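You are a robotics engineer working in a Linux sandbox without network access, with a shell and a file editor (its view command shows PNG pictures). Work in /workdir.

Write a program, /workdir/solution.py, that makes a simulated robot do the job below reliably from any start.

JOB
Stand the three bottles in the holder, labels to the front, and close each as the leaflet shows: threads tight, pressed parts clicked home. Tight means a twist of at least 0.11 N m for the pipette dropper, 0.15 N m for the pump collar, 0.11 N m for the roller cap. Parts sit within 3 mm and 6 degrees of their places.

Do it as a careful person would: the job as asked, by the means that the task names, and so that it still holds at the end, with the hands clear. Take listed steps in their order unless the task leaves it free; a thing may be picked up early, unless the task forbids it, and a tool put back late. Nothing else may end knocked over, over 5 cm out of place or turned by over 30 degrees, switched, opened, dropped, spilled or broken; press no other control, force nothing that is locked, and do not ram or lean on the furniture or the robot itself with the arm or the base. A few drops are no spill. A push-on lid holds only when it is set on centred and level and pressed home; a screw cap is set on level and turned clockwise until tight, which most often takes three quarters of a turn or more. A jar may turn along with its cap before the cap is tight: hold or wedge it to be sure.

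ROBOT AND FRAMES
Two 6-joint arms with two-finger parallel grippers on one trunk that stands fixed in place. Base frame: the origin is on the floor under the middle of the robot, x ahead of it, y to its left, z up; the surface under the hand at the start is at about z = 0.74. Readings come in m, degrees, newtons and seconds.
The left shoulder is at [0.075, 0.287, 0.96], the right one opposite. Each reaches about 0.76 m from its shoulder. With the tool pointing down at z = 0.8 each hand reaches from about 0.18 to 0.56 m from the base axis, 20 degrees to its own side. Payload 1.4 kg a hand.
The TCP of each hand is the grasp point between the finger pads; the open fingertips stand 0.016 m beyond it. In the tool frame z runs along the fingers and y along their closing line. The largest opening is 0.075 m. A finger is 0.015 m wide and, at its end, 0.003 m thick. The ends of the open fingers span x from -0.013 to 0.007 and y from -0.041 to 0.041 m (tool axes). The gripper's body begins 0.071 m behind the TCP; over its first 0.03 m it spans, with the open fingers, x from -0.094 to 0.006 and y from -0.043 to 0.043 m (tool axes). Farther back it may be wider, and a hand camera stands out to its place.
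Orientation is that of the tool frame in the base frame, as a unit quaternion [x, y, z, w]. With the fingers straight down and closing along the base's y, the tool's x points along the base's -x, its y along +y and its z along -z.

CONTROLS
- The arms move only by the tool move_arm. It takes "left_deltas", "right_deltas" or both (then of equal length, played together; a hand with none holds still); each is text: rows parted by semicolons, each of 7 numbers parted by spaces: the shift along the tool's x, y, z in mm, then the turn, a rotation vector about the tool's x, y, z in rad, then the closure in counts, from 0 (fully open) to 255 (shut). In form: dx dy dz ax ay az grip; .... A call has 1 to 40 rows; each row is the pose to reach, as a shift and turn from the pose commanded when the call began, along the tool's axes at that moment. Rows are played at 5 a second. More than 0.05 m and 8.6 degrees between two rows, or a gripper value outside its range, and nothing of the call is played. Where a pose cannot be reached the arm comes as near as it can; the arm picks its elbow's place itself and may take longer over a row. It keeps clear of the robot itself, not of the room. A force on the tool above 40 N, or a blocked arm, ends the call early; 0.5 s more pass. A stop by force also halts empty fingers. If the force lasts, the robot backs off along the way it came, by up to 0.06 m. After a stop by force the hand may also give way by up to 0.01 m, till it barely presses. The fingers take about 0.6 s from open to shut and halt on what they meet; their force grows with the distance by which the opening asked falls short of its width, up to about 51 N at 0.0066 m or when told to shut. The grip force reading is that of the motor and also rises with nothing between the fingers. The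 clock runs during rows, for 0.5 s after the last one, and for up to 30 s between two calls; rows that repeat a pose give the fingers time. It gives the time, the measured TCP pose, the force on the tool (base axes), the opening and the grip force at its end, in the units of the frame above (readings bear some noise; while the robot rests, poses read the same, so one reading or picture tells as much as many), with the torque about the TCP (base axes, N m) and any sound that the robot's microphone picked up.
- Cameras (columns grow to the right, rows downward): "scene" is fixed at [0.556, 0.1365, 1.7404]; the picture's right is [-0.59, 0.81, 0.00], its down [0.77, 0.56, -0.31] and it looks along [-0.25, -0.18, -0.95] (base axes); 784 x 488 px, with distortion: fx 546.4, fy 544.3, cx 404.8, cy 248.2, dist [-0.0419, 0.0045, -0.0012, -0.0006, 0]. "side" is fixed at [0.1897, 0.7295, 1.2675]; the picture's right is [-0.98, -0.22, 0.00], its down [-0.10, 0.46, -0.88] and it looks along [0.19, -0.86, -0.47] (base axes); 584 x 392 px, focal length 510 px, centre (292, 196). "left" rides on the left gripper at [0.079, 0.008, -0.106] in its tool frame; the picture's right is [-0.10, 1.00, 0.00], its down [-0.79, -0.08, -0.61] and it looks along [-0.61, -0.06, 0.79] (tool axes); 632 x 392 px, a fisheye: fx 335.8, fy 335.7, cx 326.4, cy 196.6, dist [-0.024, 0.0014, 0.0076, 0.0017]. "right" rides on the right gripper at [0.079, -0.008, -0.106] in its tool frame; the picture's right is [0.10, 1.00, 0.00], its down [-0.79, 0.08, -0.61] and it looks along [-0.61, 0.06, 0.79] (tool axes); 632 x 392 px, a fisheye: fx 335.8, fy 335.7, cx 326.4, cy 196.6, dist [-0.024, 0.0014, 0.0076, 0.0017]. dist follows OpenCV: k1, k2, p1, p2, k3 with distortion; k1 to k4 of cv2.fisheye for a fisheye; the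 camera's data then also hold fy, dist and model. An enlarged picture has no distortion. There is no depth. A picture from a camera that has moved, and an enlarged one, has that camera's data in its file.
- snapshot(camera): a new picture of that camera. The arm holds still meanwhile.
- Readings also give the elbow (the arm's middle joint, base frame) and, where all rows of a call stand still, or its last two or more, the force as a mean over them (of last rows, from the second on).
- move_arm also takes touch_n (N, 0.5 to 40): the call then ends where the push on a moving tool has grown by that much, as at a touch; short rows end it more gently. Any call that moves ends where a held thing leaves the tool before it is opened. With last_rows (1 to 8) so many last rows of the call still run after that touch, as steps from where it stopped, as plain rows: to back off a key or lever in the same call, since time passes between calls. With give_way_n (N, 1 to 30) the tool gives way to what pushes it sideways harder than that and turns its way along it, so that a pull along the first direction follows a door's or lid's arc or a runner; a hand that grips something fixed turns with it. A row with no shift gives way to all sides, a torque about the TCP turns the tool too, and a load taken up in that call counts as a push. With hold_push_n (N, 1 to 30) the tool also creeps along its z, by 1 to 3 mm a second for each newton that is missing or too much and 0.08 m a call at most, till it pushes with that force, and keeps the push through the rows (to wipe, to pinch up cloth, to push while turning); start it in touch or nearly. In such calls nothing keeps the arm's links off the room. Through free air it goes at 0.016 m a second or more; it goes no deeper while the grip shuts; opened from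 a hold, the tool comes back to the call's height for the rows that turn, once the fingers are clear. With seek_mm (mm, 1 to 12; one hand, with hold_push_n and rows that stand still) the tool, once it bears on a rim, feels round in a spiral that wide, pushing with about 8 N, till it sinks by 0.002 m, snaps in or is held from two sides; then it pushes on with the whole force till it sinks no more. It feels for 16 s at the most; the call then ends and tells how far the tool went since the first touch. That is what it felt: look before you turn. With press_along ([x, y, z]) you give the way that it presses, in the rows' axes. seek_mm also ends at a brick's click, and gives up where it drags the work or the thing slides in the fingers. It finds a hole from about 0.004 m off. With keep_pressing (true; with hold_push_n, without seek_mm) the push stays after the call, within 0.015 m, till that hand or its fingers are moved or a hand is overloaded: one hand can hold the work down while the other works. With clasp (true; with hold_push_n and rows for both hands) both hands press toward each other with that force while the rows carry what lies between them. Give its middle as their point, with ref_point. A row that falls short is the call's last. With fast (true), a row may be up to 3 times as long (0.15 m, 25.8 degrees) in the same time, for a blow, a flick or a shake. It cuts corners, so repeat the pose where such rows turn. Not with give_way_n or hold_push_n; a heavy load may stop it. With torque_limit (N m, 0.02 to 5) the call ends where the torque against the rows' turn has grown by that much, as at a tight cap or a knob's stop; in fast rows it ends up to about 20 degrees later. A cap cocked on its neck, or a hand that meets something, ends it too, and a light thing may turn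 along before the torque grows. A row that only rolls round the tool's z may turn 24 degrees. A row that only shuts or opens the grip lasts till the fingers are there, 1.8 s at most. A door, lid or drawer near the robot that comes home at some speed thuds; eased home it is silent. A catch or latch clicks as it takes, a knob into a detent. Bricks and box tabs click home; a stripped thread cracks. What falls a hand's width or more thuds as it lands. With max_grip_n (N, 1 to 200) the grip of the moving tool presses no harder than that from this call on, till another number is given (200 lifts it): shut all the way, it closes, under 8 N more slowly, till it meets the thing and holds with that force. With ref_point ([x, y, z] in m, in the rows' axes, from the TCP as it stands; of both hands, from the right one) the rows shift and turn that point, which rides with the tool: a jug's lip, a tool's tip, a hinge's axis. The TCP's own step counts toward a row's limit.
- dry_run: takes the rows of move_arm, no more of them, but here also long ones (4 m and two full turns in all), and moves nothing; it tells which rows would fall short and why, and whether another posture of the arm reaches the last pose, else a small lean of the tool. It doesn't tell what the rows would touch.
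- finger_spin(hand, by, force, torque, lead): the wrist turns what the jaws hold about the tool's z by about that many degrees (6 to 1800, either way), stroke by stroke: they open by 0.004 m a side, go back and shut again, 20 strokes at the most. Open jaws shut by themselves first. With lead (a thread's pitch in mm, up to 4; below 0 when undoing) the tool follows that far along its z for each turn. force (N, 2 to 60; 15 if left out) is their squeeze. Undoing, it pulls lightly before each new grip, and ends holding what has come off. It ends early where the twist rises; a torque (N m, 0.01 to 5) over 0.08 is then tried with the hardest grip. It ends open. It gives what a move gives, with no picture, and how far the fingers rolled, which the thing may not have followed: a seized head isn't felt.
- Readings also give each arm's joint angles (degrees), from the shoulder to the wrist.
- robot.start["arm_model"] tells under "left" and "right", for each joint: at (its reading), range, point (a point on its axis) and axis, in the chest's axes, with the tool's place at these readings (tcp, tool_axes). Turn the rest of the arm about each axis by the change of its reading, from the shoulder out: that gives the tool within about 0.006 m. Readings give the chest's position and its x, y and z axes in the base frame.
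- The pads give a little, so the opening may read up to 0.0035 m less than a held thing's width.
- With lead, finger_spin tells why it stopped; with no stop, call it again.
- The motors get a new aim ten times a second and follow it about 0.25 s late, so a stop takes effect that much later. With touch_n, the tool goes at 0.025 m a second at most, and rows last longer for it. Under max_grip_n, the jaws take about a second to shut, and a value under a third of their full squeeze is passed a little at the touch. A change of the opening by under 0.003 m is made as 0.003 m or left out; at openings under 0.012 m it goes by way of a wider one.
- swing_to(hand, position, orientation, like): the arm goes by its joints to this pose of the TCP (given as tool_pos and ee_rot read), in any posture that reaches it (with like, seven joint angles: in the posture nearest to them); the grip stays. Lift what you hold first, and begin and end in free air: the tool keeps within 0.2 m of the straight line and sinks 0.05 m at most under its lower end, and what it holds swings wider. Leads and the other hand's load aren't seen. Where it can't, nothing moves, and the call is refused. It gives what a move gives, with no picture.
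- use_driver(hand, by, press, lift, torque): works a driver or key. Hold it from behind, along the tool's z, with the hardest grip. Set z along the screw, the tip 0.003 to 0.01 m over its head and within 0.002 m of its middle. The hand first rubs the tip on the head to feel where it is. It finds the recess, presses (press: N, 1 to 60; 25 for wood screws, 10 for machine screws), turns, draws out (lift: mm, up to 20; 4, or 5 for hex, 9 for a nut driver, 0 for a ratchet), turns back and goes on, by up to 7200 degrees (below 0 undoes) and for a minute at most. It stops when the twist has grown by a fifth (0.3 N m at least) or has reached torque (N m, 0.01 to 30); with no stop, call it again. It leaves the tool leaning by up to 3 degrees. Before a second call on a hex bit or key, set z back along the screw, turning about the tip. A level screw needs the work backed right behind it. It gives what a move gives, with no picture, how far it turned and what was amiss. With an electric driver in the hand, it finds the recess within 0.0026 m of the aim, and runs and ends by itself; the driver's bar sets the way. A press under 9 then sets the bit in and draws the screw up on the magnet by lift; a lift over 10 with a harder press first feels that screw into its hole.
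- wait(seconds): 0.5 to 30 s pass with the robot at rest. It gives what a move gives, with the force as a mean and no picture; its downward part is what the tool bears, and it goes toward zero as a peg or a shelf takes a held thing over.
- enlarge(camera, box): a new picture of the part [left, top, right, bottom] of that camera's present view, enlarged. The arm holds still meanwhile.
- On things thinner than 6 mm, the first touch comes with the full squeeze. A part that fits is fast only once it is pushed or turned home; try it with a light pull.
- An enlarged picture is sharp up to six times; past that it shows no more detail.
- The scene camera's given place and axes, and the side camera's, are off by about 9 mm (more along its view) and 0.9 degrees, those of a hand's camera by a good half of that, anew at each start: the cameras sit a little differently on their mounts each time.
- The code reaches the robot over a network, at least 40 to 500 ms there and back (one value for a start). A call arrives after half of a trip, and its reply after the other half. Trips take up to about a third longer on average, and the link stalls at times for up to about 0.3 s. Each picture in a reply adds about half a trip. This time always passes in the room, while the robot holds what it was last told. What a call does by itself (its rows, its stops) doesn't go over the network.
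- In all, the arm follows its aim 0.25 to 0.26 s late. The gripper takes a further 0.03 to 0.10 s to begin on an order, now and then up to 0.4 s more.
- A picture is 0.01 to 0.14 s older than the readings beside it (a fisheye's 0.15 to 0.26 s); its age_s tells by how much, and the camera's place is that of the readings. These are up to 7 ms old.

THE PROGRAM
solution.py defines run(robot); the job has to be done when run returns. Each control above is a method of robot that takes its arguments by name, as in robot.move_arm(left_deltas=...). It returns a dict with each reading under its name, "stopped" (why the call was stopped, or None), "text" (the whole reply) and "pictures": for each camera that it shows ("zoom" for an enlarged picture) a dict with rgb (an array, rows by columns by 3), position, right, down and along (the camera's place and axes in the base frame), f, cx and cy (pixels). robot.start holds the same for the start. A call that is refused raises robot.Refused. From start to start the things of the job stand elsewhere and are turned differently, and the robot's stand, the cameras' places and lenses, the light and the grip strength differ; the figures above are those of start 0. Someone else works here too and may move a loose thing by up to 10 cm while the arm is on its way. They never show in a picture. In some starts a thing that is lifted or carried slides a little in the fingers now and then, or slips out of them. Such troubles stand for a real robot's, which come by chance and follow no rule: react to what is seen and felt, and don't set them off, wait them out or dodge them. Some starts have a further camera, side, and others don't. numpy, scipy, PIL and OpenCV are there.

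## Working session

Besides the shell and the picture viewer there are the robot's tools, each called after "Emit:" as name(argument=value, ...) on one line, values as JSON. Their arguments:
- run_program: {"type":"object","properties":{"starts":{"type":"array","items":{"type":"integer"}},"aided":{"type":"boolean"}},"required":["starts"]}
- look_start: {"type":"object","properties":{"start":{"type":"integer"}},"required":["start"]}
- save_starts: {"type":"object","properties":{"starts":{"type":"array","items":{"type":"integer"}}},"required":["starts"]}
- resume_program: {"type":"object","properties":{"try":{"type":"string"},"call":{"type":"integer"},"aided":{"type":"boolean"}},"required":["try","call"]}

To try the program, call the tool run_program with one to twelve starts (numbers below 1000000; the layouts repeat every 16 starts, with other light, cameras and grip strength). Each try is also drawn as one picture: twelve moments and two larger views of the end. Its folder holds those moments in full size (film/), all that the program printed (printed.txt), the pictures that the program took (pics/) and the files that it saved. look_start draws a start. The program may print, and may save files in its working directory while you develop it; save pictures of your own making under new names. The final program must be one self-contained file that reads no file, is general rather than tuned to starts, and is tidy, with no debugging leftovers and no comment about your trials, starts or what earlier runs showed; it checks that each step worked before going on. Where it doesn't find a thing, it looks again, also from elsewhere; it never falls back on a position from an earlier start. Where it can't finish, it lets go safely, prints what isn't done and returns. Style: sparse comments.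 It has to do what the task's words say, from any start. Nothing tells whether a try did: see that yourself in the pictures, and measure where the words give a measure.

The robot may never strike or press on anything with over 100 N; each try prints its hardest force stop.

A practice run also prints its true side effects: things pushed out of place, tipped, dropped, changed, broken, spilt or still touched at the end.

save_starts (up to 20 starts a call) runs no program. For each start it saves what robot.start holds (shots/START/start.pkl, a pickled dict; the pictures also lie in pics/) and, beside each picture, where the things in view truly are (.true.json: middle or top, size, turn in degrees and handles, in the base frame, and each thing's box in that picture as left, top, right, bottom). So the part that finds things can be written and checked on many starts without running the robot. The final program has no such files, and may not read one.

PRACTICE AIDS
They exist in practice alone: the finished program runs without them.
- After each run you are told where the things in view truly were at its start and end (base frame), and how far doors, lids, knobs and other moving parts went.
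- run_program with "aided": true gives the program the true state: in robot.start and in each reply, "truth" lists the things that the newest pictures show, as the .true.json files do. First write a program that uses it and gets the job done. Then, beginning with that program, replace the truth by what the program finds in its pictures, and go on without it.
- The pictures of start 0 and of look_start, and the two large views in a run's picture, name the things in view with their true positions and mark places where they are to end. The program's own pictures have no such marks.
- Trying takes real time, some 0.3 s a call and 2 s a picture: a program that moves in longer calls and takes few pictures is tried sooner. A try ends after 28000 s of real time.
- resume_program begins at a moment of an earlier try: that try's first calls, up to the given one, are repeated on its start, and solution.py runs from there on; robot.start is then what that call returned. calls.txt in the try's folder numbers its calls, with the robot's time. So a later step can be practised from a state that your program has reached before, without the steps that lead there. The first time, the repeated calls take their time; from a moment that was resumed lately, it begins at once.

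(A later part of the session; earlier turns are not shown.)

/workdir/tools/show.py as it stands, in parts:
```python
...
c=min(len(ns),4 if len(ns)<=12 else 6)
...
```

```bash
cd /workdir && cat src/d_belief.py && sed -n 120,192p src/c_vision.py && cat exp/m3.py exp/drop.py && cat exp/dev.py
```

```text
# ---------------------------------------------------------------- keeping track

def doubt(xy, z, tilt, yaw):
    """The covariance of a pose in its own frame, from millimetres and degrees."""
    return np.diag(np.array([xy, xy, z, tilt * DEG, tilt * DEG, yaw * DEG]) ** 2)


def about(T, point, cov):
    """A covariance that is given in the room's axes at a point, as one of the pose T."""
    A = adjoint(inv(T) @ pose(point))
    return A @ cov @ A.T


class Belief:
    """One Kalman filter over the poses of the arms, their cameras and the things."""

    def __init__(self):
        self.frames = []
        self.cov = np.zeros((0, 0))
        self.room = Frame(self, None, np.eye(4), np.zeros((6, 6)))

    def add(self, frame, cov):
        self.frames.append(frame)
        self.cov = block_diag(self.cov, cov)
        return slice(len(self.cov) - len(cov), len(self.cov))

    def relative(self, a, b):
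        """The pose of b in a, its derivative by the state, and its covariance."""
        T = b.pose()
        H = adjoint(inv(T)) @ (b.jacobian() - a.jacobian())
        return inv(a.pose()) @ T, H, H @ self.cov @ H.T

    def update(self, H, info, pull):
        gain = self.cov @ H.T @ np.linalg.inv(np.eye(len(H)) + info @ H @ self.cov @ H.T)
        self.cov = self.cov - gain @ info @ H @ self.cov
        self.cov = (self.cov + self.cov.T) / 2
        step = gain @ pull
        for frame in self.frames:
            frame.correct(step[frame.at])

    def assume(self, H, residual, sigma):
        info = np.diag(1 / np.square(sigma))
        self.update(H, info, info @ residual)


class Frame:
    """An uncertain pose that rides on a parent."""

    def __init__(self, belief, parent, local, cov):
        self.belief, self.parent, self.local = belief, parent, local
        self.at = belief.add(self, cov)

    def pose(self):
        return self.local if self.parent is None else self.parent.pose() @ self.local

    def place(self):
        return self.pose()[:3, 3]

    def jacobian(self):
        J = np.zeros((6, len(self.belief.cov))) if self.parent is None else self.parent.jacobian()
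        J[:, self.at] += adjoint(self.pose())
        return J

    def correct(self, step):
        self.local = self.local @ from_twist(step)

    def loosen(self, cov):
        self.belief.cov[self.at, self.at] += cov

    def put(self, parent, local, cov):
        self.parent, self.local = parent, local
        self.belief.cov[self.at] = self.belief.cov[:, self.at] = 0
        self.loosen(cov)

    def attach(self, parent):
        """Changes the parent and keeps all that is known."""
        self.local, H, _ = self.belief.relative(parent, self)
        self.parent = parent
        A = np.eye(len(self.belief.cov))
        A[self.at] = H
        self.belief.cov = A @ self.belief.cov @ A.T

    def rename_axes(self, R):
        self.local, A = self.local @ pose(R=R), np.eye(len(self.belief.cov))
        A[self.at, self.at] = adjoint(pose(R=R.T))
        self.belief.cov = A @ self.belief.cov @ A.T


class Size:
    """By what share something looks bigger than its solid. One picture can't tell that from its being nearer."""

    def __init__(self, belief, sigma):
        self.share = 0.0
        self.at = belief.add(self, np.array([[sigma ** 2]]))

    def correct(self, step):
        self.share += step[0]


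class Joints(Frame):
    """An arm's end. Each joint is read off by a lasting error, by one that wanders with the posture, and by its play."""

    ERRORS = np.array([[1.2, 1.2, 1.2, 2.0, 2.0, 2.0],
                       [0.08, 0.12, 0.12, 0.3, 0.35, 0.25],
                       [0.15, 0.03, 0.03, 0.45, 0.4, 0.3]]) * DEG
    JOLT = np.diag((ERRORS * [[0], [2.5], [2]]).ravel() ** 2)

    def __init__(self, belief, chain, q):
        self.chain, self.q, self.errors = chain, q, np.zeros((3, 6))
        self.foot = Frame(belief, belief.room, pose(chain.base), doubt(2, 3, 0.3, 0.3))
        super().__init__(belief, self.foot, None, np.diag(self.ERRORS.ravel() ** 2))

    def origin(self):
        return self.foot.pose() @ pose(-self.chain.base)

    def offsets(self):
        """The errors that will still hold after a move."""
        return self.errors[:2].sum(0)

    def pose(self):
        return self.origin() @ self.chain.fk(self.q + self.errors.sum(0))

    def jacobian(self):
        _, points, axes = self.chain.frames(self.q + self.errors.sum(0))
        J = self.foot.jacobian()
        J[:, self.at] = np.tile(adjoint(self.origin()) @ np.c_[np.cross(points, axes), axes].T, 3)
        return J

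    def correct(self, step):
        self.errors = self.errors + step.reshape(3, 6)

    def forget(self, wandering, play, scale=1.0):
        """Keeps these shares of what is known of the two errors that change."""
        keep, cov = np.r_[np.ones(6), np.full(6, wandering), play], self.belief.cov
        cov[self.at] *= keep[:, None]
        cov[:, self.at] *= keep
        self.loosen(np.diag((1 - keep ** 2) * (scale * self.ERRORS.ravel()) ** 2))
        self.errors = self.errors * keep.reshape(3, 6)

    def moved_to(self, q):
        self.forget(np.exp(-norm(q - self.q) / 0.7), np.abs(q - self.q) < 0.3 * DEG)
        self.q = q


class Sighting:
    """What a picture shows of a solid where its frame is thought to be. Slips are frames that may have moved
    unseen, each with a covariance."""

    def __init__(self, view, camera, frame, solid, blockers=(), slips=()):
        self.frame, self.slips, self.support, self.surprise = frame, slips, 0.0, 0.0
        T, H, _ = frame.belief.relative(camera, frame)
        H[:3, frame.size.at] += inv(T)[:3, 3:]
        T[:3, 3] /= 1 + frame.size.share
        cov = H @ frame.belief.cov @ H.T + doubt(0.1, 0.1, 0.1, 0.1)
        cov += sum(H[:, slipped.at] @ slip @ H[:, slipped.at].T for slipped, slip in slips)
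        middle, radius = bounds(solid)
        centre = apply(T, middle)
        if centre[2] < 30 or not view.shows(view.project(centre), -radius * view.f / centre[2] / 2):
            return
        self.fit = fit = view.search(solid, T, cov, blockers)
        ray, pixel = unit(centre) @ T[:3, :3], centre[2] / view.f
        floor = doubt(0.2 * pixel, 0.2 * pixel, *[np.hypot(0.25 * pixel / radius / DEG, 0.08)] * 2)
        floor[:3, :3] += np.outer(ray, ray) * (norm(centre) * (0.25 * pixel / radius + 0.0008)) ** 2
        A, prior = adjoint(pose(middle)), np.linalg.inv(cov)
        soften = np.linalg.inv(np.eye(6) + fit.info @ A @ floor @ A.T)
        info, pull = soften @ fit.info, soften @ (fit.info + prior / 2) @ twist(inv(T) @ fit.T)
        step = np.linalg.solve(prior + info, pull)
        self.surprise, self.lesson = np.sqrt(step @ prior @ step), (H, info, pull)
        if fit.count >= (45 if slips else 15) and self.surprise < 7:
            self.support = fit.support
        self.note = ('  fit', getattr(frame, 'name', 'fingers'), 'SLIP' * bool(slips), 'sup %.2f weak %.2f n %d surprise %.1f' % (fit.support, fit.weakest, fit.count, self.surprise), np.r_[step[:3], step[3:] / DEG], 'size %.1f%%' % (100 * frame.size.share))  #D
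        self.drawn = [solid, fit.T, False, blockers]; DBG['draw'].append(self.drawn)  #D

    def learn(self):
        self.drawn[2] = True; dbg(*self.note)  #D
        for slipped, slip in self.slips:
            slipped.loosen(slip)
        self.frame.belief.update(*self.lesson)
            T = T @ from_twist(x)
        outward = n * np.sign(((uv - uv.mean(0)) * n).sum(1))[:, None]
        near = np.clip(0.2 * self.f / Q[:, 2], 0.8, 1.3)
        return Fit(T, info, clear * np.exp(-0.5 * ((off - J @ x) / near) ** 2), outward)

    def edge_maps(self, slack):
        """For each of twelve directions: how clear an edge lies within slack pixels."""
        if slack not in self.maps:
            xx, xy, yy = (self.gx ** 2).sum(2), (self.gx * self.gy).sum(2), (self.gy ** 2).sum(2)
            total = xx + yy + 1e-6
            clear = total / (total + (4 * self.grain) ** 2 + 0.5 * cv2.GaussianBlur(total, (0, 0), 2.5))
            disc = cv2.getStructuringElement(cv2.MORPH_ELLIPSE, (2 * slack + 1,) * 2)
            maps = []
            for a in np.arange(12) * np.pi / 12:
                c, s = np.float32(np.cos(a)), np.float32(np.sin(a))
                share = np.square(np.square(np.square((xx * c * c + 2 * xy * c * s + yy * s * s) / total)))
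                m = cv2.GaussianBlur(cv2.dilate(clear * share, disc), (0, 0), 0.5 * slack + 0.3)
                m[[0, -1]] = m[:, [0, -1]] = 0.15
                maps.append(m)
            self.maps[slack] = np.array(maps)
        return self.maps[slack]

    def match(self, solid, T, shifts, slack, blockers=(), most=120, whole=False):
        """How well the solid's edges agree with the picture for each of many shifts of it."""
        P, t = self.visible_edges(solid, T, blockers, max(4.0, 4 * bounds(solid)[1] * self.f / norm(T[:3, 3]) / most), whole)
        if len(P) < 8:
            return np.zeros(len(shifts))
        some = np.unique(np.linspace(0, len(P) - 1, most).astype(int))
        Q, _, n = self.outline(P[some], t[some], T)
        which = np.round(np.arctan2(n[:, 1], n[:, 0]) * 12 / np.pi).astype(int) % 12
        uv = np.clip(self.project(Q + shifts[:, None]) + 0.5, 0, self.size - 1).astype(int)
        return self.edge_maps(slack)[which, uv[..., 1], uv[..., 0]].mean(1)

    def search(self, solid, T, cov, blockers=(), tries=3):
        """Fits the solid at the places that match best among those that the covariance allows."""
        middle, radius = bounds(solid)
        centre = apply(T, middle)
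        ray, pixel = unit(centre), centre[2] / self.f
        side = unit(np.cross([0, 1, 0], ray))
        axes = np.array([side, np.cross(ray, side), ray])
        A = axes @ T[:3, :3] @ adjoint(pose(-middle))[:3]
        S = A @ cov @ A.T
        slope = np.linalg.solve(S[:2, :2], S[:2, 2])
        within = 3.5 * np.sqrt(np.diag(S)[:2]) + 2.0
        slack = int(np.clip(round(within.max() / pixel / 25), 1, 4))
        step = max(1.5 * slack * pixel, within.max() / 30)
        deep = step * norm(centre) / radius
        grid = np.stack(np.meshgrid(*(np.arange(-int(w / s), int(w / s) + 1) * s for w, s in (
            (within[0], step), (within[1], step), (3 * np.sqrt(S[2, 2] - slope @ S[:2, 2]), deep)))), -1)
        grid[..., 2] += grid[..., :2] @ slope
        shifts = grid.reshape(-1, 3) @ axes
        values, ways = np.linalg.eigh(cov[3:, 3:] * ([[1, 1, 0], [1, 1, 0], [0, 0, 0]] if isinstance(solid, Lathe) else 1))
        turns = [np.zeros(3)]
        for sigma, way in zip(np.sqrt(values[1:]), ways.T[1:]):
            n = min(2, int(sigma * radius / pixel / (3 + 2 * slack)))
            turns = [v + way * k * 2 * sigma / (n + 0.5) for v in turns for k in range(-n, n + 1)]
        starts = [T @ turned(np.eye(4), v, middle) for v in turns]
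        score = np.array([self.match(solid, start, shifts, slack, blockers).reshape(grid.shape[:3]) for start in starts])
        tops = np.flatnonzero((score == ndimage.maximum_filter(score, (1, 3, 3, 3))) & (score >= 0.85 * score.max()))
        tops = tops[np.argsort(-score.ravel()[tops])[:tries]]
        prior = np.linalg.inv(2 * cov)
        fits = [self.refine(solid, shifted(starts[i // len(shifts)], shifts[i % len(shifts)]), prior, T, blockers, 4.0 + slack)
                for i in tops]
        return max(fits, key=lambda fit: fit.support)


def as_view(picture):
    return View(picture["rgb"], float(picture["f"]), np.array([picture["cx"], picture["cy"]]) - 0.5)


def camera_pose(picture):
    axes = np.array([picture["right"], picture["down"], picture["along"]], float).T
    return pose(np.array(picture["position"], float) * 1000, Rotation.from_matrix(axes).as_matrix())
class Enough(Exception): pass
_attempt=attempt
def attempt(cell,step,*a):
    t=_attempt(cell,step,*a)
    if t:
        DBG['troubles']=DBG.get('troubles',0)+1;print('[%d]'%DBG['calls'],t)
        if DBG['troubles']>=MAXTROUBLE: raise Enough()
    return t
def run(robot):
    c=begin(robot);DBG['keep']=KEEP
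    P={n:18 for n in(*BOTTLES,*CLOSURES) if ONLY is None or n in ONLY};tr={}
    todo=[('survey',lambda:attempt(c,survey))]*(not RESUME)+[('work',lambda:work(c,P,tr)),('inspect',lambda:attempt(c,inspect)),('work2',lambda:work(c,P,tr))]
    steps(c,*todo,('park',lambda:[c.park(a) for a in c.arms]))
    print('not home',[n for n in P if not c.things[n].home],'t=%.0f'%DBG.get('clock',0))
KEEP=True
ONLY=None
MAXTROUBLE=8
class Enough(Exception): pass
_attempt=attempt
def attempt(cell,step,*a):
    t=_attempt(cell,step,*a)
    if t:
        DBG['troubles']=DBG.get('troubles',0)+1;print('[%d]'%DBG['calls'],t)
        if DBG['troubles']>=MAXTROUBLE: raise Enough()
    return t
def run(robot):
    c=begin(robot);DBG['keep']=KEEP
    P={n:18 for n in(*BOTTLES,*CLOSURES) if ONLY is None or n in ONLY};tr={}
    todo=[('survey',lambda:attempt(c,survey))]*(not RESUME)+[('work',lambda:work(c,P,tr)),('inspect',lambda:attempt(c,inspect)),('work2',lambda:work(c,P,tr))]
    steps(c,*todo,('park',lambda:[c.park(a) for a in c.arms]))
    print('not home',[n for n in P if not c.things[n].home],'t=%.0f'%DBG.get('clock',0))
KEEP=True
ONLY=None
MAXTROUBLE=8

DROPS=list(BOTTLES)
ONLY=list(BOTTLES)
MAXTROUBLE=12
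_play=Arm.play
_travel=Cell.travel
def travel(self,arm,goal,opening=None):
    p=arm.held
    if p and p.name in DROPS and not(RESUME and 0):
        DROPS.remove(p.name);k=int(np.random.default_rng(int(abs(arm.q).sum()*1e5)).integers(4,9))
        def play(aims,openings=None,**o):
            del arm.play
            n=min(k,len(aims)-2);_play(arm,aims[:n+1],[0]*(n-1)+[arm.width+8]*2);_play(arm,[aims[n]]*3,[0]*3)
            raise Failed('dropped %s in row %d'%(p.name,n))
        arm.play=play
    _travel(self,arm,goal,opening)
Cell.travel=travel
import base64, zlib, traceback
NAMES={'capping holder':'holder','dropper show bottle':'brown bottle','spray show bottle':'green bottle','roller show bottle':'blue bottle','spray pump':'pump','neck wiper':'wiper','pipette dropper':'dropper','pump collar':'collar','spray button':'button','spray cover':'cover','roller ball':'ball','roller cap':'cap','closure tray':'rack','show bottle tray':'white tray'}
DBG['truth']={}
def TRUTH(n):
    t=DBG['truth'].get(n)
    return '' if t is None else '<%s %s y%d t%d>'%(n[:6],np.round(np.r_[t['centre'][:2],t['foot_top_z']]*1000).astype(int),t['yaw'],t['tilt'])
def truepose(t):
    n=NAMES[t['name']];c=np.array(t['centre'])*1000;R=rot_z(t['yaw']*DEG)
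    if n=='holder': return pose([*c[:2],740],R)@pose([0,2,0])
    if n=='rack': return pose([*c[:2],744],R)@pose([0,72,0])
    if n=='white tray': return pose([*c[:2],744],R)
    if n=='dropper' and t['tilt']>30: return pose(c,rot_z((t['yaw']-90)*DEG)@rot([0,t['tilt']*DEG,0]))@pose([0,0,-49.5])
    return pose([*c[:2],808 if n=='pump' else 744],R)
def from_truth(cell):
    for n,t in DBG['truth'].items():
        th=cell.things[n];th.known=True;th.faces={0};th.put(cell.belief.room,truepose(t),doubt(1.5,.1,.1,.7) if n!='dropper' else doubt(2,2,3,0))
SKIP=('belief','cell','robot','solid','skin','hull','at','things','arms','frames','seats','holder')
def _enc(cell,v):
    if isinstance(v,list) and v and isinstance(v[0],Grasp): return []
    if isinstance(v,(Frame,Size)): return('@f',cell.belief.frames.index(v))
    if isinstance(v,Arm): return('@a',cell.arms.index(v))
    if isinstance(v,Grasp): return('#g',cell.arms.index(v.arm),v.part.name,HOLDS[v.part.name].index(v.hold),v.spin,v.lean)
    return v
def _dec(cell,v):
    if isinstance(v,tuple) and len(v)==2 and isinstance(v[0],str) and v[0][0]=='@': return (cell.belief.frames if v[0]=='@f' else cell.arms)[v[1]]
    if isinstance(v,tuple) and len(v)==6 and v[0]=='#g': return Grasp(cell.arms[v[1]],cell.things[v[2]],HOLDS[v[2]][v[3]],v[4],v[5])
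    return v
def state(cell):
    def d(o):
        o=dict(vars(o))
        if 'chain' in o: o['chain']=vars(o['chain'])
        if 'lens' in o: o['lens']={k:v for k,v in o['lens'].items() if k!='rgb'}
        return {k:_enc(cell,v) for k,v in o.items() if k not in SKIP}
    return dict(objs=[d(o) for o in[cell]+cell.arms+cell.belief.frames],cov=cell.belief.cov)
def restore(cell,S):
    fr=cell.belief.frames
    if len(S['objs'])<len(fr)+3:
        k=fr.index(cell.things['white tray']);new=fr[k:k+4];del fr[k:k+4];fr+=new;at=0
        for f in fr: n=f.at.stop-f.at.start;f.at=slice(at,at+n);at+=n
        cell.belief.cov[-14:]=cell.belief.cov[:,-14:]=0;cell.belief.cov[-1,-1]=cell.belief.cov[-8,-8]=4e-4
    for o,d in zip([cell]+cell.arms+cell.belief.frames,S['objs']):
        for k,v in d.items():
            if k=='chain': c=Chain.__new__(Chain);vars(c).update(v);v=c
            if k=='lens': v=dict(v,rgb=np.zeros((392,632,3),np.uint8))
            if k!='held': setattr(o,k,_dec(cell,v))
    n=len(S['cov']);cell.belief.cov[:n,:n]=S['cov']
def MARK(tag):
    dbg('=====',tag,'t=%.0f'%DBG.get('clock',0),'real %.0f'%(time.time()-DBG['t0']));dump('mark',(tag,zlib.compress(pickle.dumps(state(DBG['cell'])))))
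_call=Cell.call
def _logged(self,name,**k):
    DBG['calls']+=1;r=_call(self,name,**k);DBG['cell']=self
    if r.get('clock') is not None: DBG['clock']=r['clock']
    for t in r.get('truth') or[]:
        if t['name'] in NAMES: DBG['truth'][NAMES[t['name']]]=t
    extra=[l for l in r['text'].split('\n') if l and not l.startswith(('clock','left_','right_','chest','left joints','right joints','truth','stops so far'))]
    if name not in('enlarge','snapshot') and(extra or r['stopped']): dbg('  TEXT',str(extra)[:400])
    return r
Cell.call=_logged
def _flush():
    if DBG.get('pic') is not None:
        P=DBG['pic'];P['fits']=[(_name(s),T,g,[(_name(b),B) for b,B in bl]) for s,T,g,bl in DBG['draw']];dump('pic',P)
    DBG['pic']=None;DBG['draw']=[]
def _name(s):
    return('F',s.width/1.02,s.margin) if isinstance(s,Fingers) else([n for n in SHAPES if SHAPES[n] is s or LABELLED.get(n) is s]+['?'])[0]
_view=as_view
def as_view(p):
    v=_view(p);_flush();DBG['npic']+=1;cv2.imwrite('p%03d.jpg'%DBG['npic'],np.asarray(p['rgb'])[:,:,::-1],[1,97,cv2.IMWRITE_JPEG_SAMPLING_FACTOR,cv2.IMWRITE_JPEG_SAMPLING_FACTOR_444])
    DBG['pic']=dict({k:v for k,v in p.items() if k!='rgb'},n=DBG['npic'],at=DBG['calls'],truth=dict(DBG['truth']),state=zlib.compress(pickle.dumps(state(DBG['cell']))) if DBG.get('keep') else None);dbg(' pic',DBG['npic'],'f %d'%p['f'])
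    return v
def begin(robot):
    DBG['t0']=time.time()
    for t in robot.start.get('truth') or[]:
        if t['name'] in NAMES: DBG['truth'][NAMES[t['name']]]=t
    if RESUME:
        calls,start,S=pickle.loads(base64.b64decode(RESUME));now=robot.start
        class R:
            def __getattr__(s,k): return start if k=='start' else getattr(robot,k)
        cell=Cell(R());cell.robot=robot;restore(cell,pickle.loads(zlib.decompress(S)));DBG['calls']=0;DBG['base']=calls;dump('start',start)
    else:
        cell=Cell(robot);dump('start',{k:({c:dict(p,rgb=p['rgb'][:1,:1]) for c,p in v.items()} if k=='pictures' else v) for k,v in robot.start.items()})
    DBG['cell']=cell
    return cell
def steps(cell,*todo):
    for tag,f in todo:
        MARK(tag)
        try: f()
        except Exception as e:
            dbg('FAILED',traceback.format_exc()[-700:]);print('FAILED',tag,repr(e));break
    MARK('end');_flush()
```

```bash
cd /workdir && cat tools/l.sh && grep -nE "=====|TROUBLE" runs/035_start31/log.txt | cut -c1-110 | head -60
```

```text
#!/bin/bash
# l.sh RUN.START from to [grep -v pattern] [width]
d=$(printf "runs/%03d_start%s" ${1%.*} ${1#*.})
awk -v a=$2 -v b=$3 '{ if (match($0,/^\[[0-9]+\]/)) n=substr($0,2,RLENGTH-2)+0; if(n>=a&&n<=b) print }' /workdir/$d/log.txt | grep -vE "${4:-ZZZ}" | sed -E 's/  +/ /g; s/\[ /[/g; s/ \]/]/g; s/ bottle//g; s/surprise/s/; s/ size -?[0-9.]+%//' | cut -c1-${5:-190}
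1:[0] ===== survey t=0 real 0
160:[43] ===== work t=114 real 150
161:[43] ===== brown bottle t=114 real 150
182:[54] ===== held brown bottle t=146 real 175
188:[57] ===== over brown bottle t=150 real 183
215:[73] ===== green bottle t=187 real 221
229:[82] ===== held green bottle t=209 real 242
235:[85] ===== over green bottle t=214 real 250
262:[101] ===== blue bottle t=250 real 296
281:[112] ===== held blue bottle t=280 real 323
288:[119] ===== blue bottle t=294 real 346
309:[131] ===== held blue bottle t=328 real 378
315:[134] ===== over blue bottle t=334 real 387
352:[153] ===== wiper t=369 real 438
379:[165] TROUBLE the fingers missed the dropper
380:[169] ===== wiper t=417 real 500
403:[180] TROUBLE the fingers missed the dropper
404:[184] ===== wiper t=458 real 545
424:[196] ===== held dropper t=498 real 589
431:[203] ===== wiper t=514 real 607
463:[219] ===== held wiper t=557 real 650
469:[226] TROUBLE the wiper isn't where it should be
470:[230] ===== wiper t=579 real 671
521:[247] ===== held wiper t=619 real 711
528:[250] ===== over wiper t=625 real 722
567:[268] ===== wiper t=675 real 781
593:[288] ===== wiper t=718 real 826
619:[307] ===== wiper t=753 real 867
655:[325] TROUBLE the fingers missed the wiper
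656:[330] ===== wiper t=832 real 919
660:[332] TROUBLE the wiper isn't where it should be
661:[336] ===== wiper t=840 real 925
762:[366] TROUBLE no arm can take the wiper to its place
763:[369] ===== pump t=907 real 999
782:[380] ===== held pump t=933 real 1020
789:[383] ===== over pump t=937 real 1026
814:[398] ===== wiper t=963 real 1053
817:[398] TROUBLE no arm can take the wiper to its place
818:[402] ===== collar t=970 real 1057
841:[415] ===== held collar t=996 real 1079
848:[418] ===== over collar t=1000 real 1086
873:[429] ===== collar t=1020 real 1111
965:[490] ===== button t=1143 real 1256
983:[502] ===== held button t=1172 real 1280
990:[505] ===== over button t=1176 real 1287
1027:[521] ===== cover t=1205 real 1327
1041:[530] ===== held cover t=1228 real 1344
1048:[533] ===== over cover t=1232 real 1351
1083:[549] ===== ball t=1262 real 1397
1097:[558] ===== held ball t=1285 real 1414
1104:[561] ===== over ball t=1289 real 1420
1139:[580] ===== cap t=1324 real 1463
1153:[589] ===== held cap t=1347 real 1480
1160:[592] ===== over cap t=1352 real 1487
1185:[603] ===== cap t=1372 real 1510
1271:[664] ===== inspect t=1487 real 1647
1280:[669] ===== work2 t=1498 real 1656
1281:[669] ===== park t=1498 real 1656
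1282:[670] ===== end t=1504 real 1659
```

```bash
cd /workdir && sed -n 60,119p src/c_vision.py
```

```text
        for solid, T in blockers:
            middle, radius = bounds(solid)
            ahead = ((P - apply(T, middle)) * rays).sum(1)
            near = (np.linalg.norm(np.cross(rays, apply(T, middle)), axis=1) < radius) & (ahead > -radius) & ~hit
            if near.any():
                ahead = ahead[near, None]
                steps = np.where(ahead > radius, ahead + np.linspace(-radius, radius, len(RAY_STEPS)), RAY_STEPS)
                hit[near] = solid.inside(apply(inv(T), P[near, None] - rays[near, None] * steps[..., None])).any(1)
        return hit

    def visible_edges(self, solid, T, blockers=(), gap=5.0, whole=False):
        P, t = solid.edges(inv(T)[:3, 3], gap * norm(T[:3, 3]) / self.f)
        Q = apply(T, P)
        keep = (self.shows(self.project(Q)) | whole) & (Q[:, 2] > 20)
        keep &= np.linalg.norm(np.cross(unit(Q), t @ T[:3, :3].T), axis=1) > 0.25
        keep[keep] = ~self.hidden(Q[keep], [(solid, T), *blockers])
        return P[keep], t[keep]

    def outline(self, P, t, T):
        Q = apply(T, P)
        uv = self.project(Q)
        along = unit(self.project(Q + 0.05 * t @ T[:3, :3].T) - uv)
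        return Q, uv, np.c_[-along[:, 1], along[:, 0]]

    def nearest_edges(self, uv, n, reach):
        """Along each normal: the offset of the likeliest edge, and how clear that edge is."""
        s = np.arange(-reach - 1, reach + 1.01, 0.5)
        at = uv[:, None] + s[:, None] * n[:, None]
        side = np.c_[n[:, 1], -n[:, 0]][:, None]
        gx = sum(self.sample(self.gx, at + k * side) for k in (-1.5, 0, 1.5)) / 3
        gy = sum(self.sample(self.gy, at + k * side) for k in (-1.5, 0, 1.5)) / 3
        nx, ny = n[:, 0, None, None], n[:, 1, None, None]
        across = np.linalg.norm(gx * nx + gy * ny, axis=2)
        askew = np.linalg.norm(gy * nx - gx * ny, axis=2)
        a, b, c = across[:, :-4], across[:, 2:-2], across[:, 4:]
        peak = (b >= across[:, 1:-3]) & (b > across[:, 3:-1]) & (askew[:, 2:-2] < 0.5 * b)
        clear = np.where(peak, b ** 2 / (b ** 2 + (3 * self.grain) ** 2), 0)
        best = (clear * b ** 0.25 * np.exp(-0.7 * (s[2:-2] / reach) ** 2)).argmax(1)
        rows = np.arange(len(uv))
        a, b, c = a[rows, best], b[rows, best], c[rows, best]
        shift = np.clip(0.5 * (c - a) / np.maximum(2 * b - a - c, 1e-6), -0.6, 0.6)
        return s[2:-2][best] + shift, clear[rows, best]

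    def refine(self, solid, T, prior, mean=None, blockers=(), reach=6.0, gap=4.0):
        """Moves the solid until its edges lie on those of the picture."""
        mean = T if mean is None else mean
        for k, r in enumerate(np.r_[np.geomspace(reach, 2.0, 6), 2.0]):
            if k % 3 == 0:
                P, t = self.visible_edges(solid, T, blockers, gap)
            if len(P) < 8:
                return Fit(T, np.zeros((6, 6)), np.zeros(0), np.zeros((0, 2)))
            Q, uv, n = self.outline(P, t, T)
            off, clear = self.nearest_edges(uv, n, r)
            g = np.c_[n, -(n * Q[:, :2]).sum(1) / Q[:, 2]] * self.f / Q[:, 2:] @ T[:3, :3]
            J = np.c_[g, np.cross(P, g)]
            pull, x = twist(inv(T) @ mean), np.zeros(6)
            for scale in (r / 2, r / 3, r / 4):
                w = clear / (1 + ((off - J @ x) / scale) ** 2) ** 2 * min(1.0, 40 / len(P)) / (0.15 * r) ** 2
                info = J.T @ (w[:, None] * J)
                x = np.linalg.solve(info + prior, J.T @ (w * off) + prior @ pull)
```

```bash
cd /workdir && bash tools/l.sh 35.31 247 332 'settle|pic |fit holder|TEXT' 170 | head -110
```

```text
[247] fit wiper sup 0.60 weak 0.52 n 415 s 1.9 [1.51 0.45 0.62 2.15 -4.67 -0.01]
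[247] ===== held wiper t=619 real 711
[247] turn 100.000 cost 0.973 rise 1.000
[249] fit wiper sup 0.53 weak 0.39 n 427 s 0.7 [-0.05 -0.08 -0.19 -0.06 0.23 -0.01]
[250] fit brown sup 0.74 weak 0.25 n 211 s 2.1 [0.28 -0.06 -0.01 -0.1 -0.39 -0.09]
[250] ===== over wiper t=625 real 722
[250] turn 100.000 cost 0.954 rise 1.000
[253] fit brown sup 0.75 weak 0.57 n 401 s 2.4 [0.47 2.31 2.63 0.44 -0.14 -0.32]
[253] fit wiper SLIP sup 0.81 weak 0.02 n 185 s 3.2 [-5.21 -2.64 -16.73 -0.71 1.21 -0.22]
[253] line up [-1.55 -1.38] aim [0. 0.] gap -8.769 tilt [-0.48 0.37 0.01] <wiper [490 94 834 849] y-100 t4> <brown [491 92 754 828] y-67 t0>
[255] fit brown sup 0.74 weak 0.55 n 346 s 2.7 [0.01 -0.27 0.76 0.19 -0.12 0.08]
[255] fit wiper SLIP sup 0.56 weak 0.15 n 395 s 2.3 [-5.99 -1.53 -5.49 -0.97 2.45 1.32]
[255] line up [-2.74 -2.63] aim [0. 0.] gap 4.880 tilt [-0.74 0.63 1.44] <wiper [494 98 854 868] y-100 t2> <brown [491 92 754 828] y-67 t0>
[257] fit brown sup 0.73 weak 0.61 n 315 s 2.1 [0.42 0.03 0.27 0.2 -0.08 0.04]
[257] fit wiper SLIP sup 0.53 weak 0.08 n 378 s 1.9 [-7.48 0.23 -2.85 -0.21 1.37 1.81]
[257] line up [-5.71 -3.88] aim [0. 0.] gap 9.504 tilt [-0.66 0.86 3.02] <wiper [497 101 862 875] y-100 t1> <brown [491 92 754 828] y-67 t0>
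[259] fit brown sup 0.72 weak 0.60 n 297 s 1.8 [-0.65 -0.29 0.17 0.1 -0.05 0.25]
[259] fit wiper SLIP sup 0.56 weak 0.15 n 366 s 2.1 [-6.89 -0.53 -1.69 -0.03 0.86 1.42]
[259] line up [-6.7 -5.7] aim [0. 0.] gap 10.819 tilt [-0.72 0.9 3.98] <wiper [501 103 865 879] y-100 t1> <brown [491 92 754 828] y-67 t0>
[261] fit brown sup 0.71 weak 0.54 n 287 s 1.8 [-0.45 -0.1 0.31 0.13 -0.07 0.24]
[261] fit wiper SLIP sup 0.56 weak 0.09 n 326 s 3.1 [5.25 1.86 -2.01 0.1 0.97 -4.09]
[261] line up [3.27 3.63] aim [0. 0.] gap 9.393 tilt [-0.58 0.89 -0.63] <wiper [507 108 866 880] y-101 t1> <brown [491 92 754 828] y-67 t0>
[263] fit brown sup 0.66 weak 0.45 n 265 s 1.7 [-1.38 -0.43 0.13 0.02 -0.01 0.31]
[263] fit wiper SLIP sup 0.55 weak 0.10 n 342 s 0.7 [0.52 0.27 -0.61 -0.19 0.29 -1.13]
[263] line up [1.6 1.7] aim [0. 0.] gap 13.124 tilt [-0.74 0.95 -2.1] <wiper [506 106 871 884] y-101 t1> <brown [491 92 754 828] y-67 t0>
[264] swung in [-0.38 -0.14 -2.12] entry 8.200 [-2.1 -2.6 3.4] lag [-0. 1.15 -0.32 0.27 -0.07 0.05]
[265] fit brown sup 0.80 weak 0.61 n 300 s 2.3 [0.01 -0.98 -1.41 -0.24 0.07 -0.03]
[265] fit wiper SLIP sup 0.72 weak 0.19 n 93 s 1.2 [-1.68 0.24 -3.83 0.52 2.51 0.33]
[265] seen [-0.35 -1.33 -4.44] <wiper [503 103 848 862] y-101 t1> <brown [491 92 754 828] y-67 t0>
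[266] down [4.22 -12.68 -16.88] [0.5 0.4 2.6] <wiper [496 96 834 849] y-101 t4> <brown [491 92 754 828] y-67 t0>
[268] left wiper [0. 0. 67.] [0. 0. 98.21] <wiper [496 95 828 841] y-101 t0>
[268] ===== wiper t=675 real 781
[268] STROKES wiper 40.519 left [15. 310. 0.]
[271] fit wiper sup 0.80 weak 0.69 n 364 s 3.4 [5.14 0.65 8.37 -0.01 0.4 0.25]
[271] hover [-5.29 -2.69 -10.24] opening 42.000 play 12.500
[271] close in [-1.76 4.8 9.79] 9.104 seen
[274] fit wiper sup 0.80 weak 0.65 n 540 s 2.5 [3.35 1.06 0.8 -0.02 -0.48 0.14]
[274] close in [-3.06 4.09 -2.9] -3.531 seen
[275] close in [-0.06 0.81 0.61] 0.567 
[276] fit wiper sup 0.77 weak 0.64 n 538 s 0.6 [0.37 -0.4 -0.13 -0.06 -0.1 0.]
[276] close in [-0.52 0.83 0.87] 0.695 seen
[277] gripped 15.800 from 43.200 rows 7 force 32.700
[279] press 18 [1.2 -0.4 9.1] [1.2 -0.07 6.29] False
[280] press 25 [2.9 -1.3 8.9] [0.87 -0.86 6.07] False
[281] press 31 [6.9 -4.7 9.] [0.81 -0.08 4.43] False
[282] press 37 [-3.3 1.2 3.6] [0.26 -0.06 -2.36] False
[283] press 42 [-0.2 -0.5 6.7] [0.01 -0.94 -2.39] False
[288] fit brown sup 0.68 weak 0.51 n 447 s 4.6 [0.98 -5.23 0.25 -0.6 -0.23 1.03]
[288] fit wiper SLIP sup 0.78 weak 0.62 n 424 s 2.7 [2.98 -0.43 10.75 -0.37 -0.83 0.13]
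[288] left wiper [-0.38 2.54 68.92] [-0.72 1.04 98.12] <wiper [496 95 828 841] y-94 t0>
[288] ===== wiper t=718 real 826
[288] STROKES wiper 40.793 left [15. 340. 0.]
[290] fit wiper sup 0.80 weak 0.62 n 323 s 2.2 [1.36 1.83 2.72 0.09 -0.18 0.13]
[290] hover [1.55 -1.42 1.3] opening 42.000 play 12.500
[290] close in [6.93 1.85 19.5] 20.656 seen
[293] fit wiper sup 0.74 weak 0.57 n 542 s 1.2 [0.49 -0.08 0.98 -0.09 -0.09 0.01]
[293] close in [-2.31 0.37 -2.49] -3.003 seen
[294] close in [0.09 -0.1 0.05] 0.074 
[295] fit wiper sup 0.76 weak 0.60 n 538 s 0.5 [0.41 0.18 0.08 -0.01 -0.04 0.03]
[295] close in [-0.23 0.21 0.05] -0.009 seen
[296] gripped 15.800 from 41.900 rows 6 force 33.700
[298] press 18 [2.3 -1.2 7.1] [0.74 -1.03 5.34] False
[299] press 25 [2.9 -1.8 7.3] [0.73 -1.04 5.23] False
[300] press 31 [1.8 -1.3 8.3] [1.58 -0.43 3.77] False
[301] press 37 [1.1 -0.5 4.9] [1.15 -0.85 -3.15] False
[302] press 42 [-2.8 1.4 5.] [1.19 -0.97 -3.21] False
[307] fit brown sup 0.67 weak 0.45 n 426 s 3.1 [0.52 -1.6 -2.79 -0.25 -0.23 0.57]
[307] fit wiper SLIP sup 0.46 weak 0.36 n 410 s 2.8 [-10.88 3.53 2.97 -0.97 -1.98 -0.53]
[307] left wiper [-0.51 4.45 67.7] [1.56 -3.35 98.17] <wiper [734 354 735 760] y-174 t70>
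[307] ===== wiper t=753 real 867
[307] STROKES wiper 40.938 left [15. 0. 0.]
[309] fit wiper sup 0.48 weak 0.42 n 299 s 2.7 [-7.62 0.79 0.12 0.36 1.5 -0.31]
[309] hover [5.04 3.47 1.8] opening 42.000 play 12.500
[309] close in [11.94 -0.54 18.88] 21.435 seen
[312] fit wiper SLIP sup 0.47 weak 0.39 n 430 s 1.5 [-4.85 -1.58 -2.08 0.84 1.98 -0.25]
[312] close in [4.03 -3.92 0.02] 1.192 seen
[313] close in [1.49 1.58 2.1] 2.438 
[314] close in [-1.96 -0.94 -1.59] -2.029 
[315] close in [-0.53 1.06 -3.86] -3.871 
[316] close in [-0.65 -0.2 -1.84] -1.941 
[317] close in [0.65 -0.62 2.32] 2.413 
[318] close in [-1.57 -0.7 -1.29] -1.651 
[319] close in [2.36 2.26 4.94] 5.410 
[320] close in [0.46 -0.89 1.92] 1.982 
[321] close in [-0.25 -0.46 -3.98] -3.900 
[322] close in [-0.39 -0.11 -2.22] -2.246 
[323] close in [0.48 0.75 -0.28] -0.139 
[324] fit wiper sup 0.47 weak 0.39 n 450 s 1.1 [-2.54 -0.63 -0.22 -0.14 0.55 -0.07]
[324] close in [2.9 0.16 -0.63] 0.172 seen
[325] gripped 0.300 from 41.900 rows 6 force 0.100
[325] TROUBLE the fingers missed the wiper
[330] ===== wiper t=832 real 919
[330] STROKES wiper 41.272 left [15. 10. 0.]
[332] NOT SEEN wiper sup 0.39 weak 0.29 n 250 s 1.7 [-2.76 -0.71 -1.61 -0.19 0.77 -0.07]
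[332] TROUBLE the wiper isn't where it should be
```

```bash
cd /workdir && grep -nE "TROUBLE" runs/035_start20/log.txt runs/035_start24/log.txt | cut -c1-130; bash tools/l.sh 35.20 446 490 'settle|pic |fit holder|TEXT|turn |fit pump|fit button|rubbed|swung' 170 | head -48
```

```text
runs/035_start20/log.txt:600:[321] TROUBLE the collar isn't where it should be
runs/035_start20/log.txt:1059:[514] TROUBLE the cover doesn't go in
runs/035_start24/log.txt:357:[178] TROUBLE the fingers don't get round the dropper
[446] STILL MOVING [2.05 0.89 -0.12]
[448] fit green sup 0.82 weak 0.50 n 128 s 2.7 [0.69 0.93 -0.12 0.5 0.1 -0.24]
[448] ===== over cover t=899 real 1018
[451] fit green sup 0.75 weak 0.24 n 85 s 0.6 [-1.14 0.06 -0.33 0.02 0.16 0.01]
[451] fit collar sup 0.82 weak 0.64 n 191 s 0.7 [-0.09 0.06 0.07 -0.01 0.1 0.02]
[451] fit cover SLIP sup 0.62 weak 0.41 n 207 s 0.9 [4.26 3.78 -3.29 -0.86 0.6 -0.44]
[451] line up [7.54 1.22] aim [0. 0.] gap 28.429 tilt [1.33 -2.1 -0.37] <cover [551 -158 864 912] y-151 t2> <green [546 -159 754 828] y-24 t0>
[453] fit green sup 0.80 weak 0.34 n 108 s 1.5 [-0.35 -0.04 -0.33 0.07 0.21 0.19]
[453] fit collar sup 0.78 weak 0.56 n 193 s 0.6 [-0.08 0.03 0.07 -0. 0.04 0.]
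[453] fit cover sup 0.55 weak 0.29 n 219 s 0.7 [-0.02 0.03 0.02 -0.08 -0.04 -0.06]
[453] line up [0.67 -0.35] aim [0. 0.] gap 23.373 tilt [0.05 -0.75 -0.55] <cover [545 -160 860 907] y-151 t0> <green [546 -159 754 828] y-24 t0>
[456] fit green sup 0.84 weak 0.56 n 177 s 2.9 [0.12 -0.91 -1.1 0.18 0.31 0.13]
[456] NOT SEEN pump SLIP sup 0.14 weak 0.02 n 343 s 6.0 [-30.24 10.43 -13.32 3.22 3.65 -3.77]
[456] fit collar sup 0.72 weak 0.33 n 68 s 1.8 [0.16 0.01 -0.24 -0.16 0.09 -0.]
[456] NOT SEEN button SLIP sup 0.30 weak 0.02 n 163 s 6.1 [-17.38 -19.24 -14.45 -0.32 3.35 -3.97]
[456] fit cover sup 0.63 weak 0.33 n 229 s 2.7 [-0.22 0.2 -0.03 0.02 0.11 0.01]
[456] seen [-0.07 -0.29 15.44] <cover [541 -161 834 883] y-150 t3> <green [546 -159 754 828] y-24 t0>
[456] resting [-0.87 -0.45] expected [0.67 -0.35]
[459] fit green sup 0.77 weak 0.30 n 91 s 1.2 [0.96 -0.42 0.66 0.07 -0.1 -0.16]
[459] fit collar sup 0.77 weak 0.59 n 190 s 0.5 [-0.09 0.07 0.08 0.01 0.03 0.]
[459] fit cover sup 0.66 weak 0.46 n 219 s 1.3 [-0.01 0.16 -0.04 0.02 0.05 0.]
[459] line up [0.41 2.49] aim [0.4 0.2] gap 29.099 tilt [1.88 -2.41 0.35] <cover [545 -157 864 913] y-149 t2> <green [546 -159 754 828] y-24 t0>
[461] fit green sup 0.78 weak 0.30 n 92 s 0.7 [-0.31 -0.01 -0.29 0. 0.04 0.05]
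[461] fit collar sup 0.80 weak 0.58 n 190 s 0.4 [-0.05 0.02 0.02 -0.02 0.04 0.]
[461] fit cover sup 0.63 weak 0.38 n 222 s 0.6 [0.01 0.08 -0.02 0. 0.02 -0.]
[461] line up [-0.02 0.8] aim [0.4 0.2] gap 28.389 tilt [1.45 -2.41 -0.01] <cover [545 -159 864 912] y-150 t2> <green [546 -159 754 828] y-24 t0>
[464] fit green sup 0.83 weak 0.61 n 175 s 3.0 [0.04 -0.09 -0.89 -0.04 0.26 0.36]
[464] NOT SEEN pump SLIP sup 0.14 weak 0.02 n 347 s 6.4 [-30.74 11.83 -13.5 3.54 3.34 -4.06]
[464] fit collar sup 0.73 weak 0.45 n 67 s 2.8 [0.29 0.18 -0.11 -0. 0.01 0.02]
[464] NOT SEEN button SLIP sup 0.20 weak 0.02 n 168 s 5.6 [-19.9 -19.18 -14.76 -1.48 4.27 -3.47]
[464] fit cover sup 0.65 weak 0.24 n 227 s 1.1 [-0.07 0.09 -0.02 -0.01 0.03 0.]
[464] seen [-0.66 0.68 15.12] <cover [541 -159 834 882] y-150 t1> <green [546 -159 754 829] y-24 t1>
[464] resting [-0.96 0.68] expected [-0.02 0.8]
[467] fit green sup 0.78 weak 0.34 n 89 s 1.4 [-0.44 1.38 0.64 0.22 -0.02 0.28]
[467] fit collar sup 0.78 weak 0.59 n 190 s 0.5 [-0.09 0.05 0.07 -0.01 0.02 -0.]
[467] fit cover sup 0.65 weak 0.45 n 220 s 1.1 [-0.09 0.04 -0.05 -0.02 0.02 -0.]
[467] line up [0.73 1.14] aim [0.87 0.06] gap 30.100 tilt [2.26 -2.57 -0.27] <cover [547 -158 865 913] y-149 t3> <green [546 -159 754 828] y-24 t0>
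[469] fit green sup 0.77 weak 0.27 n 91 s 1.2 [-0.77 1.01 -0.04 0.11 0.04 0.21]
[469] fit collar sup 0.76 weak 0.55 n 190 s 0.4 [-0.05 0.04 0.03 -0.02 0.02 -0.]
[469] fit cover sup 0.66 weak 0.40 n 220 s 0.7 [-0.01 0.08 0.01 0.01 0. 0.]
[469] line up [0.31 0.39] aim [0.87 0.06] gap 29.716 tilt [2. -2.52 -0.5] <cover [546 -159 864 913] y-150 t2> <green [546 -159 754 828] y-24 t0>
[472] fit green sup 0.84 weak 0.62 n 174 s 2.9 [-0.58 0.39 -0.85 -0.02 0.31 0.44]
[472] NOT SEEN pump SLIP sup 0.15 weak 0.02 n 349 s 6.7 [-30.9 12.48 -12.69 3.74 3.19 -4.15]
[472] fit collar sup 0.72 weak 0.31 n 68 s 1.1 [0.09 0.05 -0.01 -0.1 0.12 0.]
[472] NOT SEEN button SLIP sup 0.25 weak 0.02 n 167 s 6.9 [-19. -19.37 -15.07 0.89 3.53 -4.62]
[472] fit cover sup 0.65 weak 0.31 n 229 s 1.1 [-0.07 0.08 -0.01 -0.01 -0.03 -0.01]
[472] seen [-0. 0.87 15.23] <cover [542 -160 834 882] y-150 t1> <green [546 -159 754 829] y-23 t1>
[472] resting [-0.17 0.61] expected [0.31 0.39]
```

```bash
cd /workdir && bash tools/l.sh 35.20 436 453 'settle|fit holder|TEXT|turn |fit pump|fit button|rubbed|swung|close in|PLAN' 150 | head -40; cat tools/show.py | head -40
```

```text
[440] pic 155 f 997
[440] fit cover sup 0.68 weak 0.46 n 381 s 1.1 [0.18 0.65 0.71 0.04 -0.23 -0.02]
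[441] gripped 31.500 from 58.500 rows 7 force 26.100
[443] pic 156 f 1004
[443] fit cover sup 0.77 weak 0.60 n 306 s 2.1 [-1.51 -1.5 -0.25 -0.22 -0.09 -0.01]
[443] ===== held cover t=892 real 1008
[445] pic 157 f 987
[445] fit cover sup 0.65 weak 0.49 n 298 s 1.0 [-0.12 -0.16 0.12 0. -0.33 0.]
[446] STILL MOVING [2.05 0.89 -0.12]
[448] pic 158 f 562
[448] fit green sup 0.82 weak 0.50 n 128 s 2.7 [0.69 0.93 -0.12 0.5 0.1 -0.24]
[448] ===== over cover t=899 real 1018
[451] pic 159 f 720
[451] fit green sup 0.75 weak 0.24 n 85 s 0.6 [-1.14 0.06 -0.33 0.02 0.16 0.01]
[451] fit collar sup 0.82 weak 0.64 n 191 s 0.7 [-0.09 0.06 0.07 -0.01 0.1 0.02]
[451] fit cover SLIP sup 0.62 weak 0.41 n 207 s 0.9 [4.26 3.78 -3.29 -0.86 0.6 -0.44]
[451] line up [7.54 1.22] aim [0. 0.] gap 28.429 tilt [1.33 -2.1 -0.37] <cover [551 -158 864 912] y-151 t2> <green [546 -159 754 828] y-24 t0>
[453] pic 160 f 762
[453] fit green sup 0.80 weak 0.34 n 108 s 1.5 [-0.35 -0.04 -0.33 0.07 0.21 0.19]
[453] fit collar sup 0.78 weak 0.56 n 193 s 0.6 [-0.08 0.03 0.07 -0. 0.04 0.]
[453] fit cover sup 0.55 weak 0.29 n 219 s 0.7 [-0.02 0.03 0.02 -0.08 -0.04 -0.06]
[453] line up [0.67 -0.35] aim [0. 0.] gap 23.373 tilt [0.05 -0.75 -0.55] <cover [545 -160 860 907] y-151 t0> <green [546 -159 754 828] y-24 t0>
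import sys; sys.path.insert(0,'/workdir')
from tools.lib import *
src('a','b','c','d','e',g=globals())
a=sys.argv[2:];plain='plain' in a;ns=[]
for x in a:
    if x[0].isdigit(): r=[int(y) for y in x.split('-')];ns+=list(range(r[0],r[-1]+1))
c=min(len(ns),4 if len(ns)<=12 else 6)
show(globals(),sys.argv[1],ns,cols=c,w=min(632,1600//c if len(ns)<=12 else 1920//c),plain=plain)
```

```bash
cd /workdir && python3 tools/show.py 35.20 156 157 159 160 && cp v/a.jpg v/b.jpg && python3 tools/show.py 35.20 156 157 159 160 plain && python3 -c "
import cv2,numpy as np
a,b=cv2.imread('v/b.jpg'),cv2.imread('v/a.jpg');cv2.imwrite('v/c.jpg',np.vstack([a,b]))"
```

```text
(no output)
```

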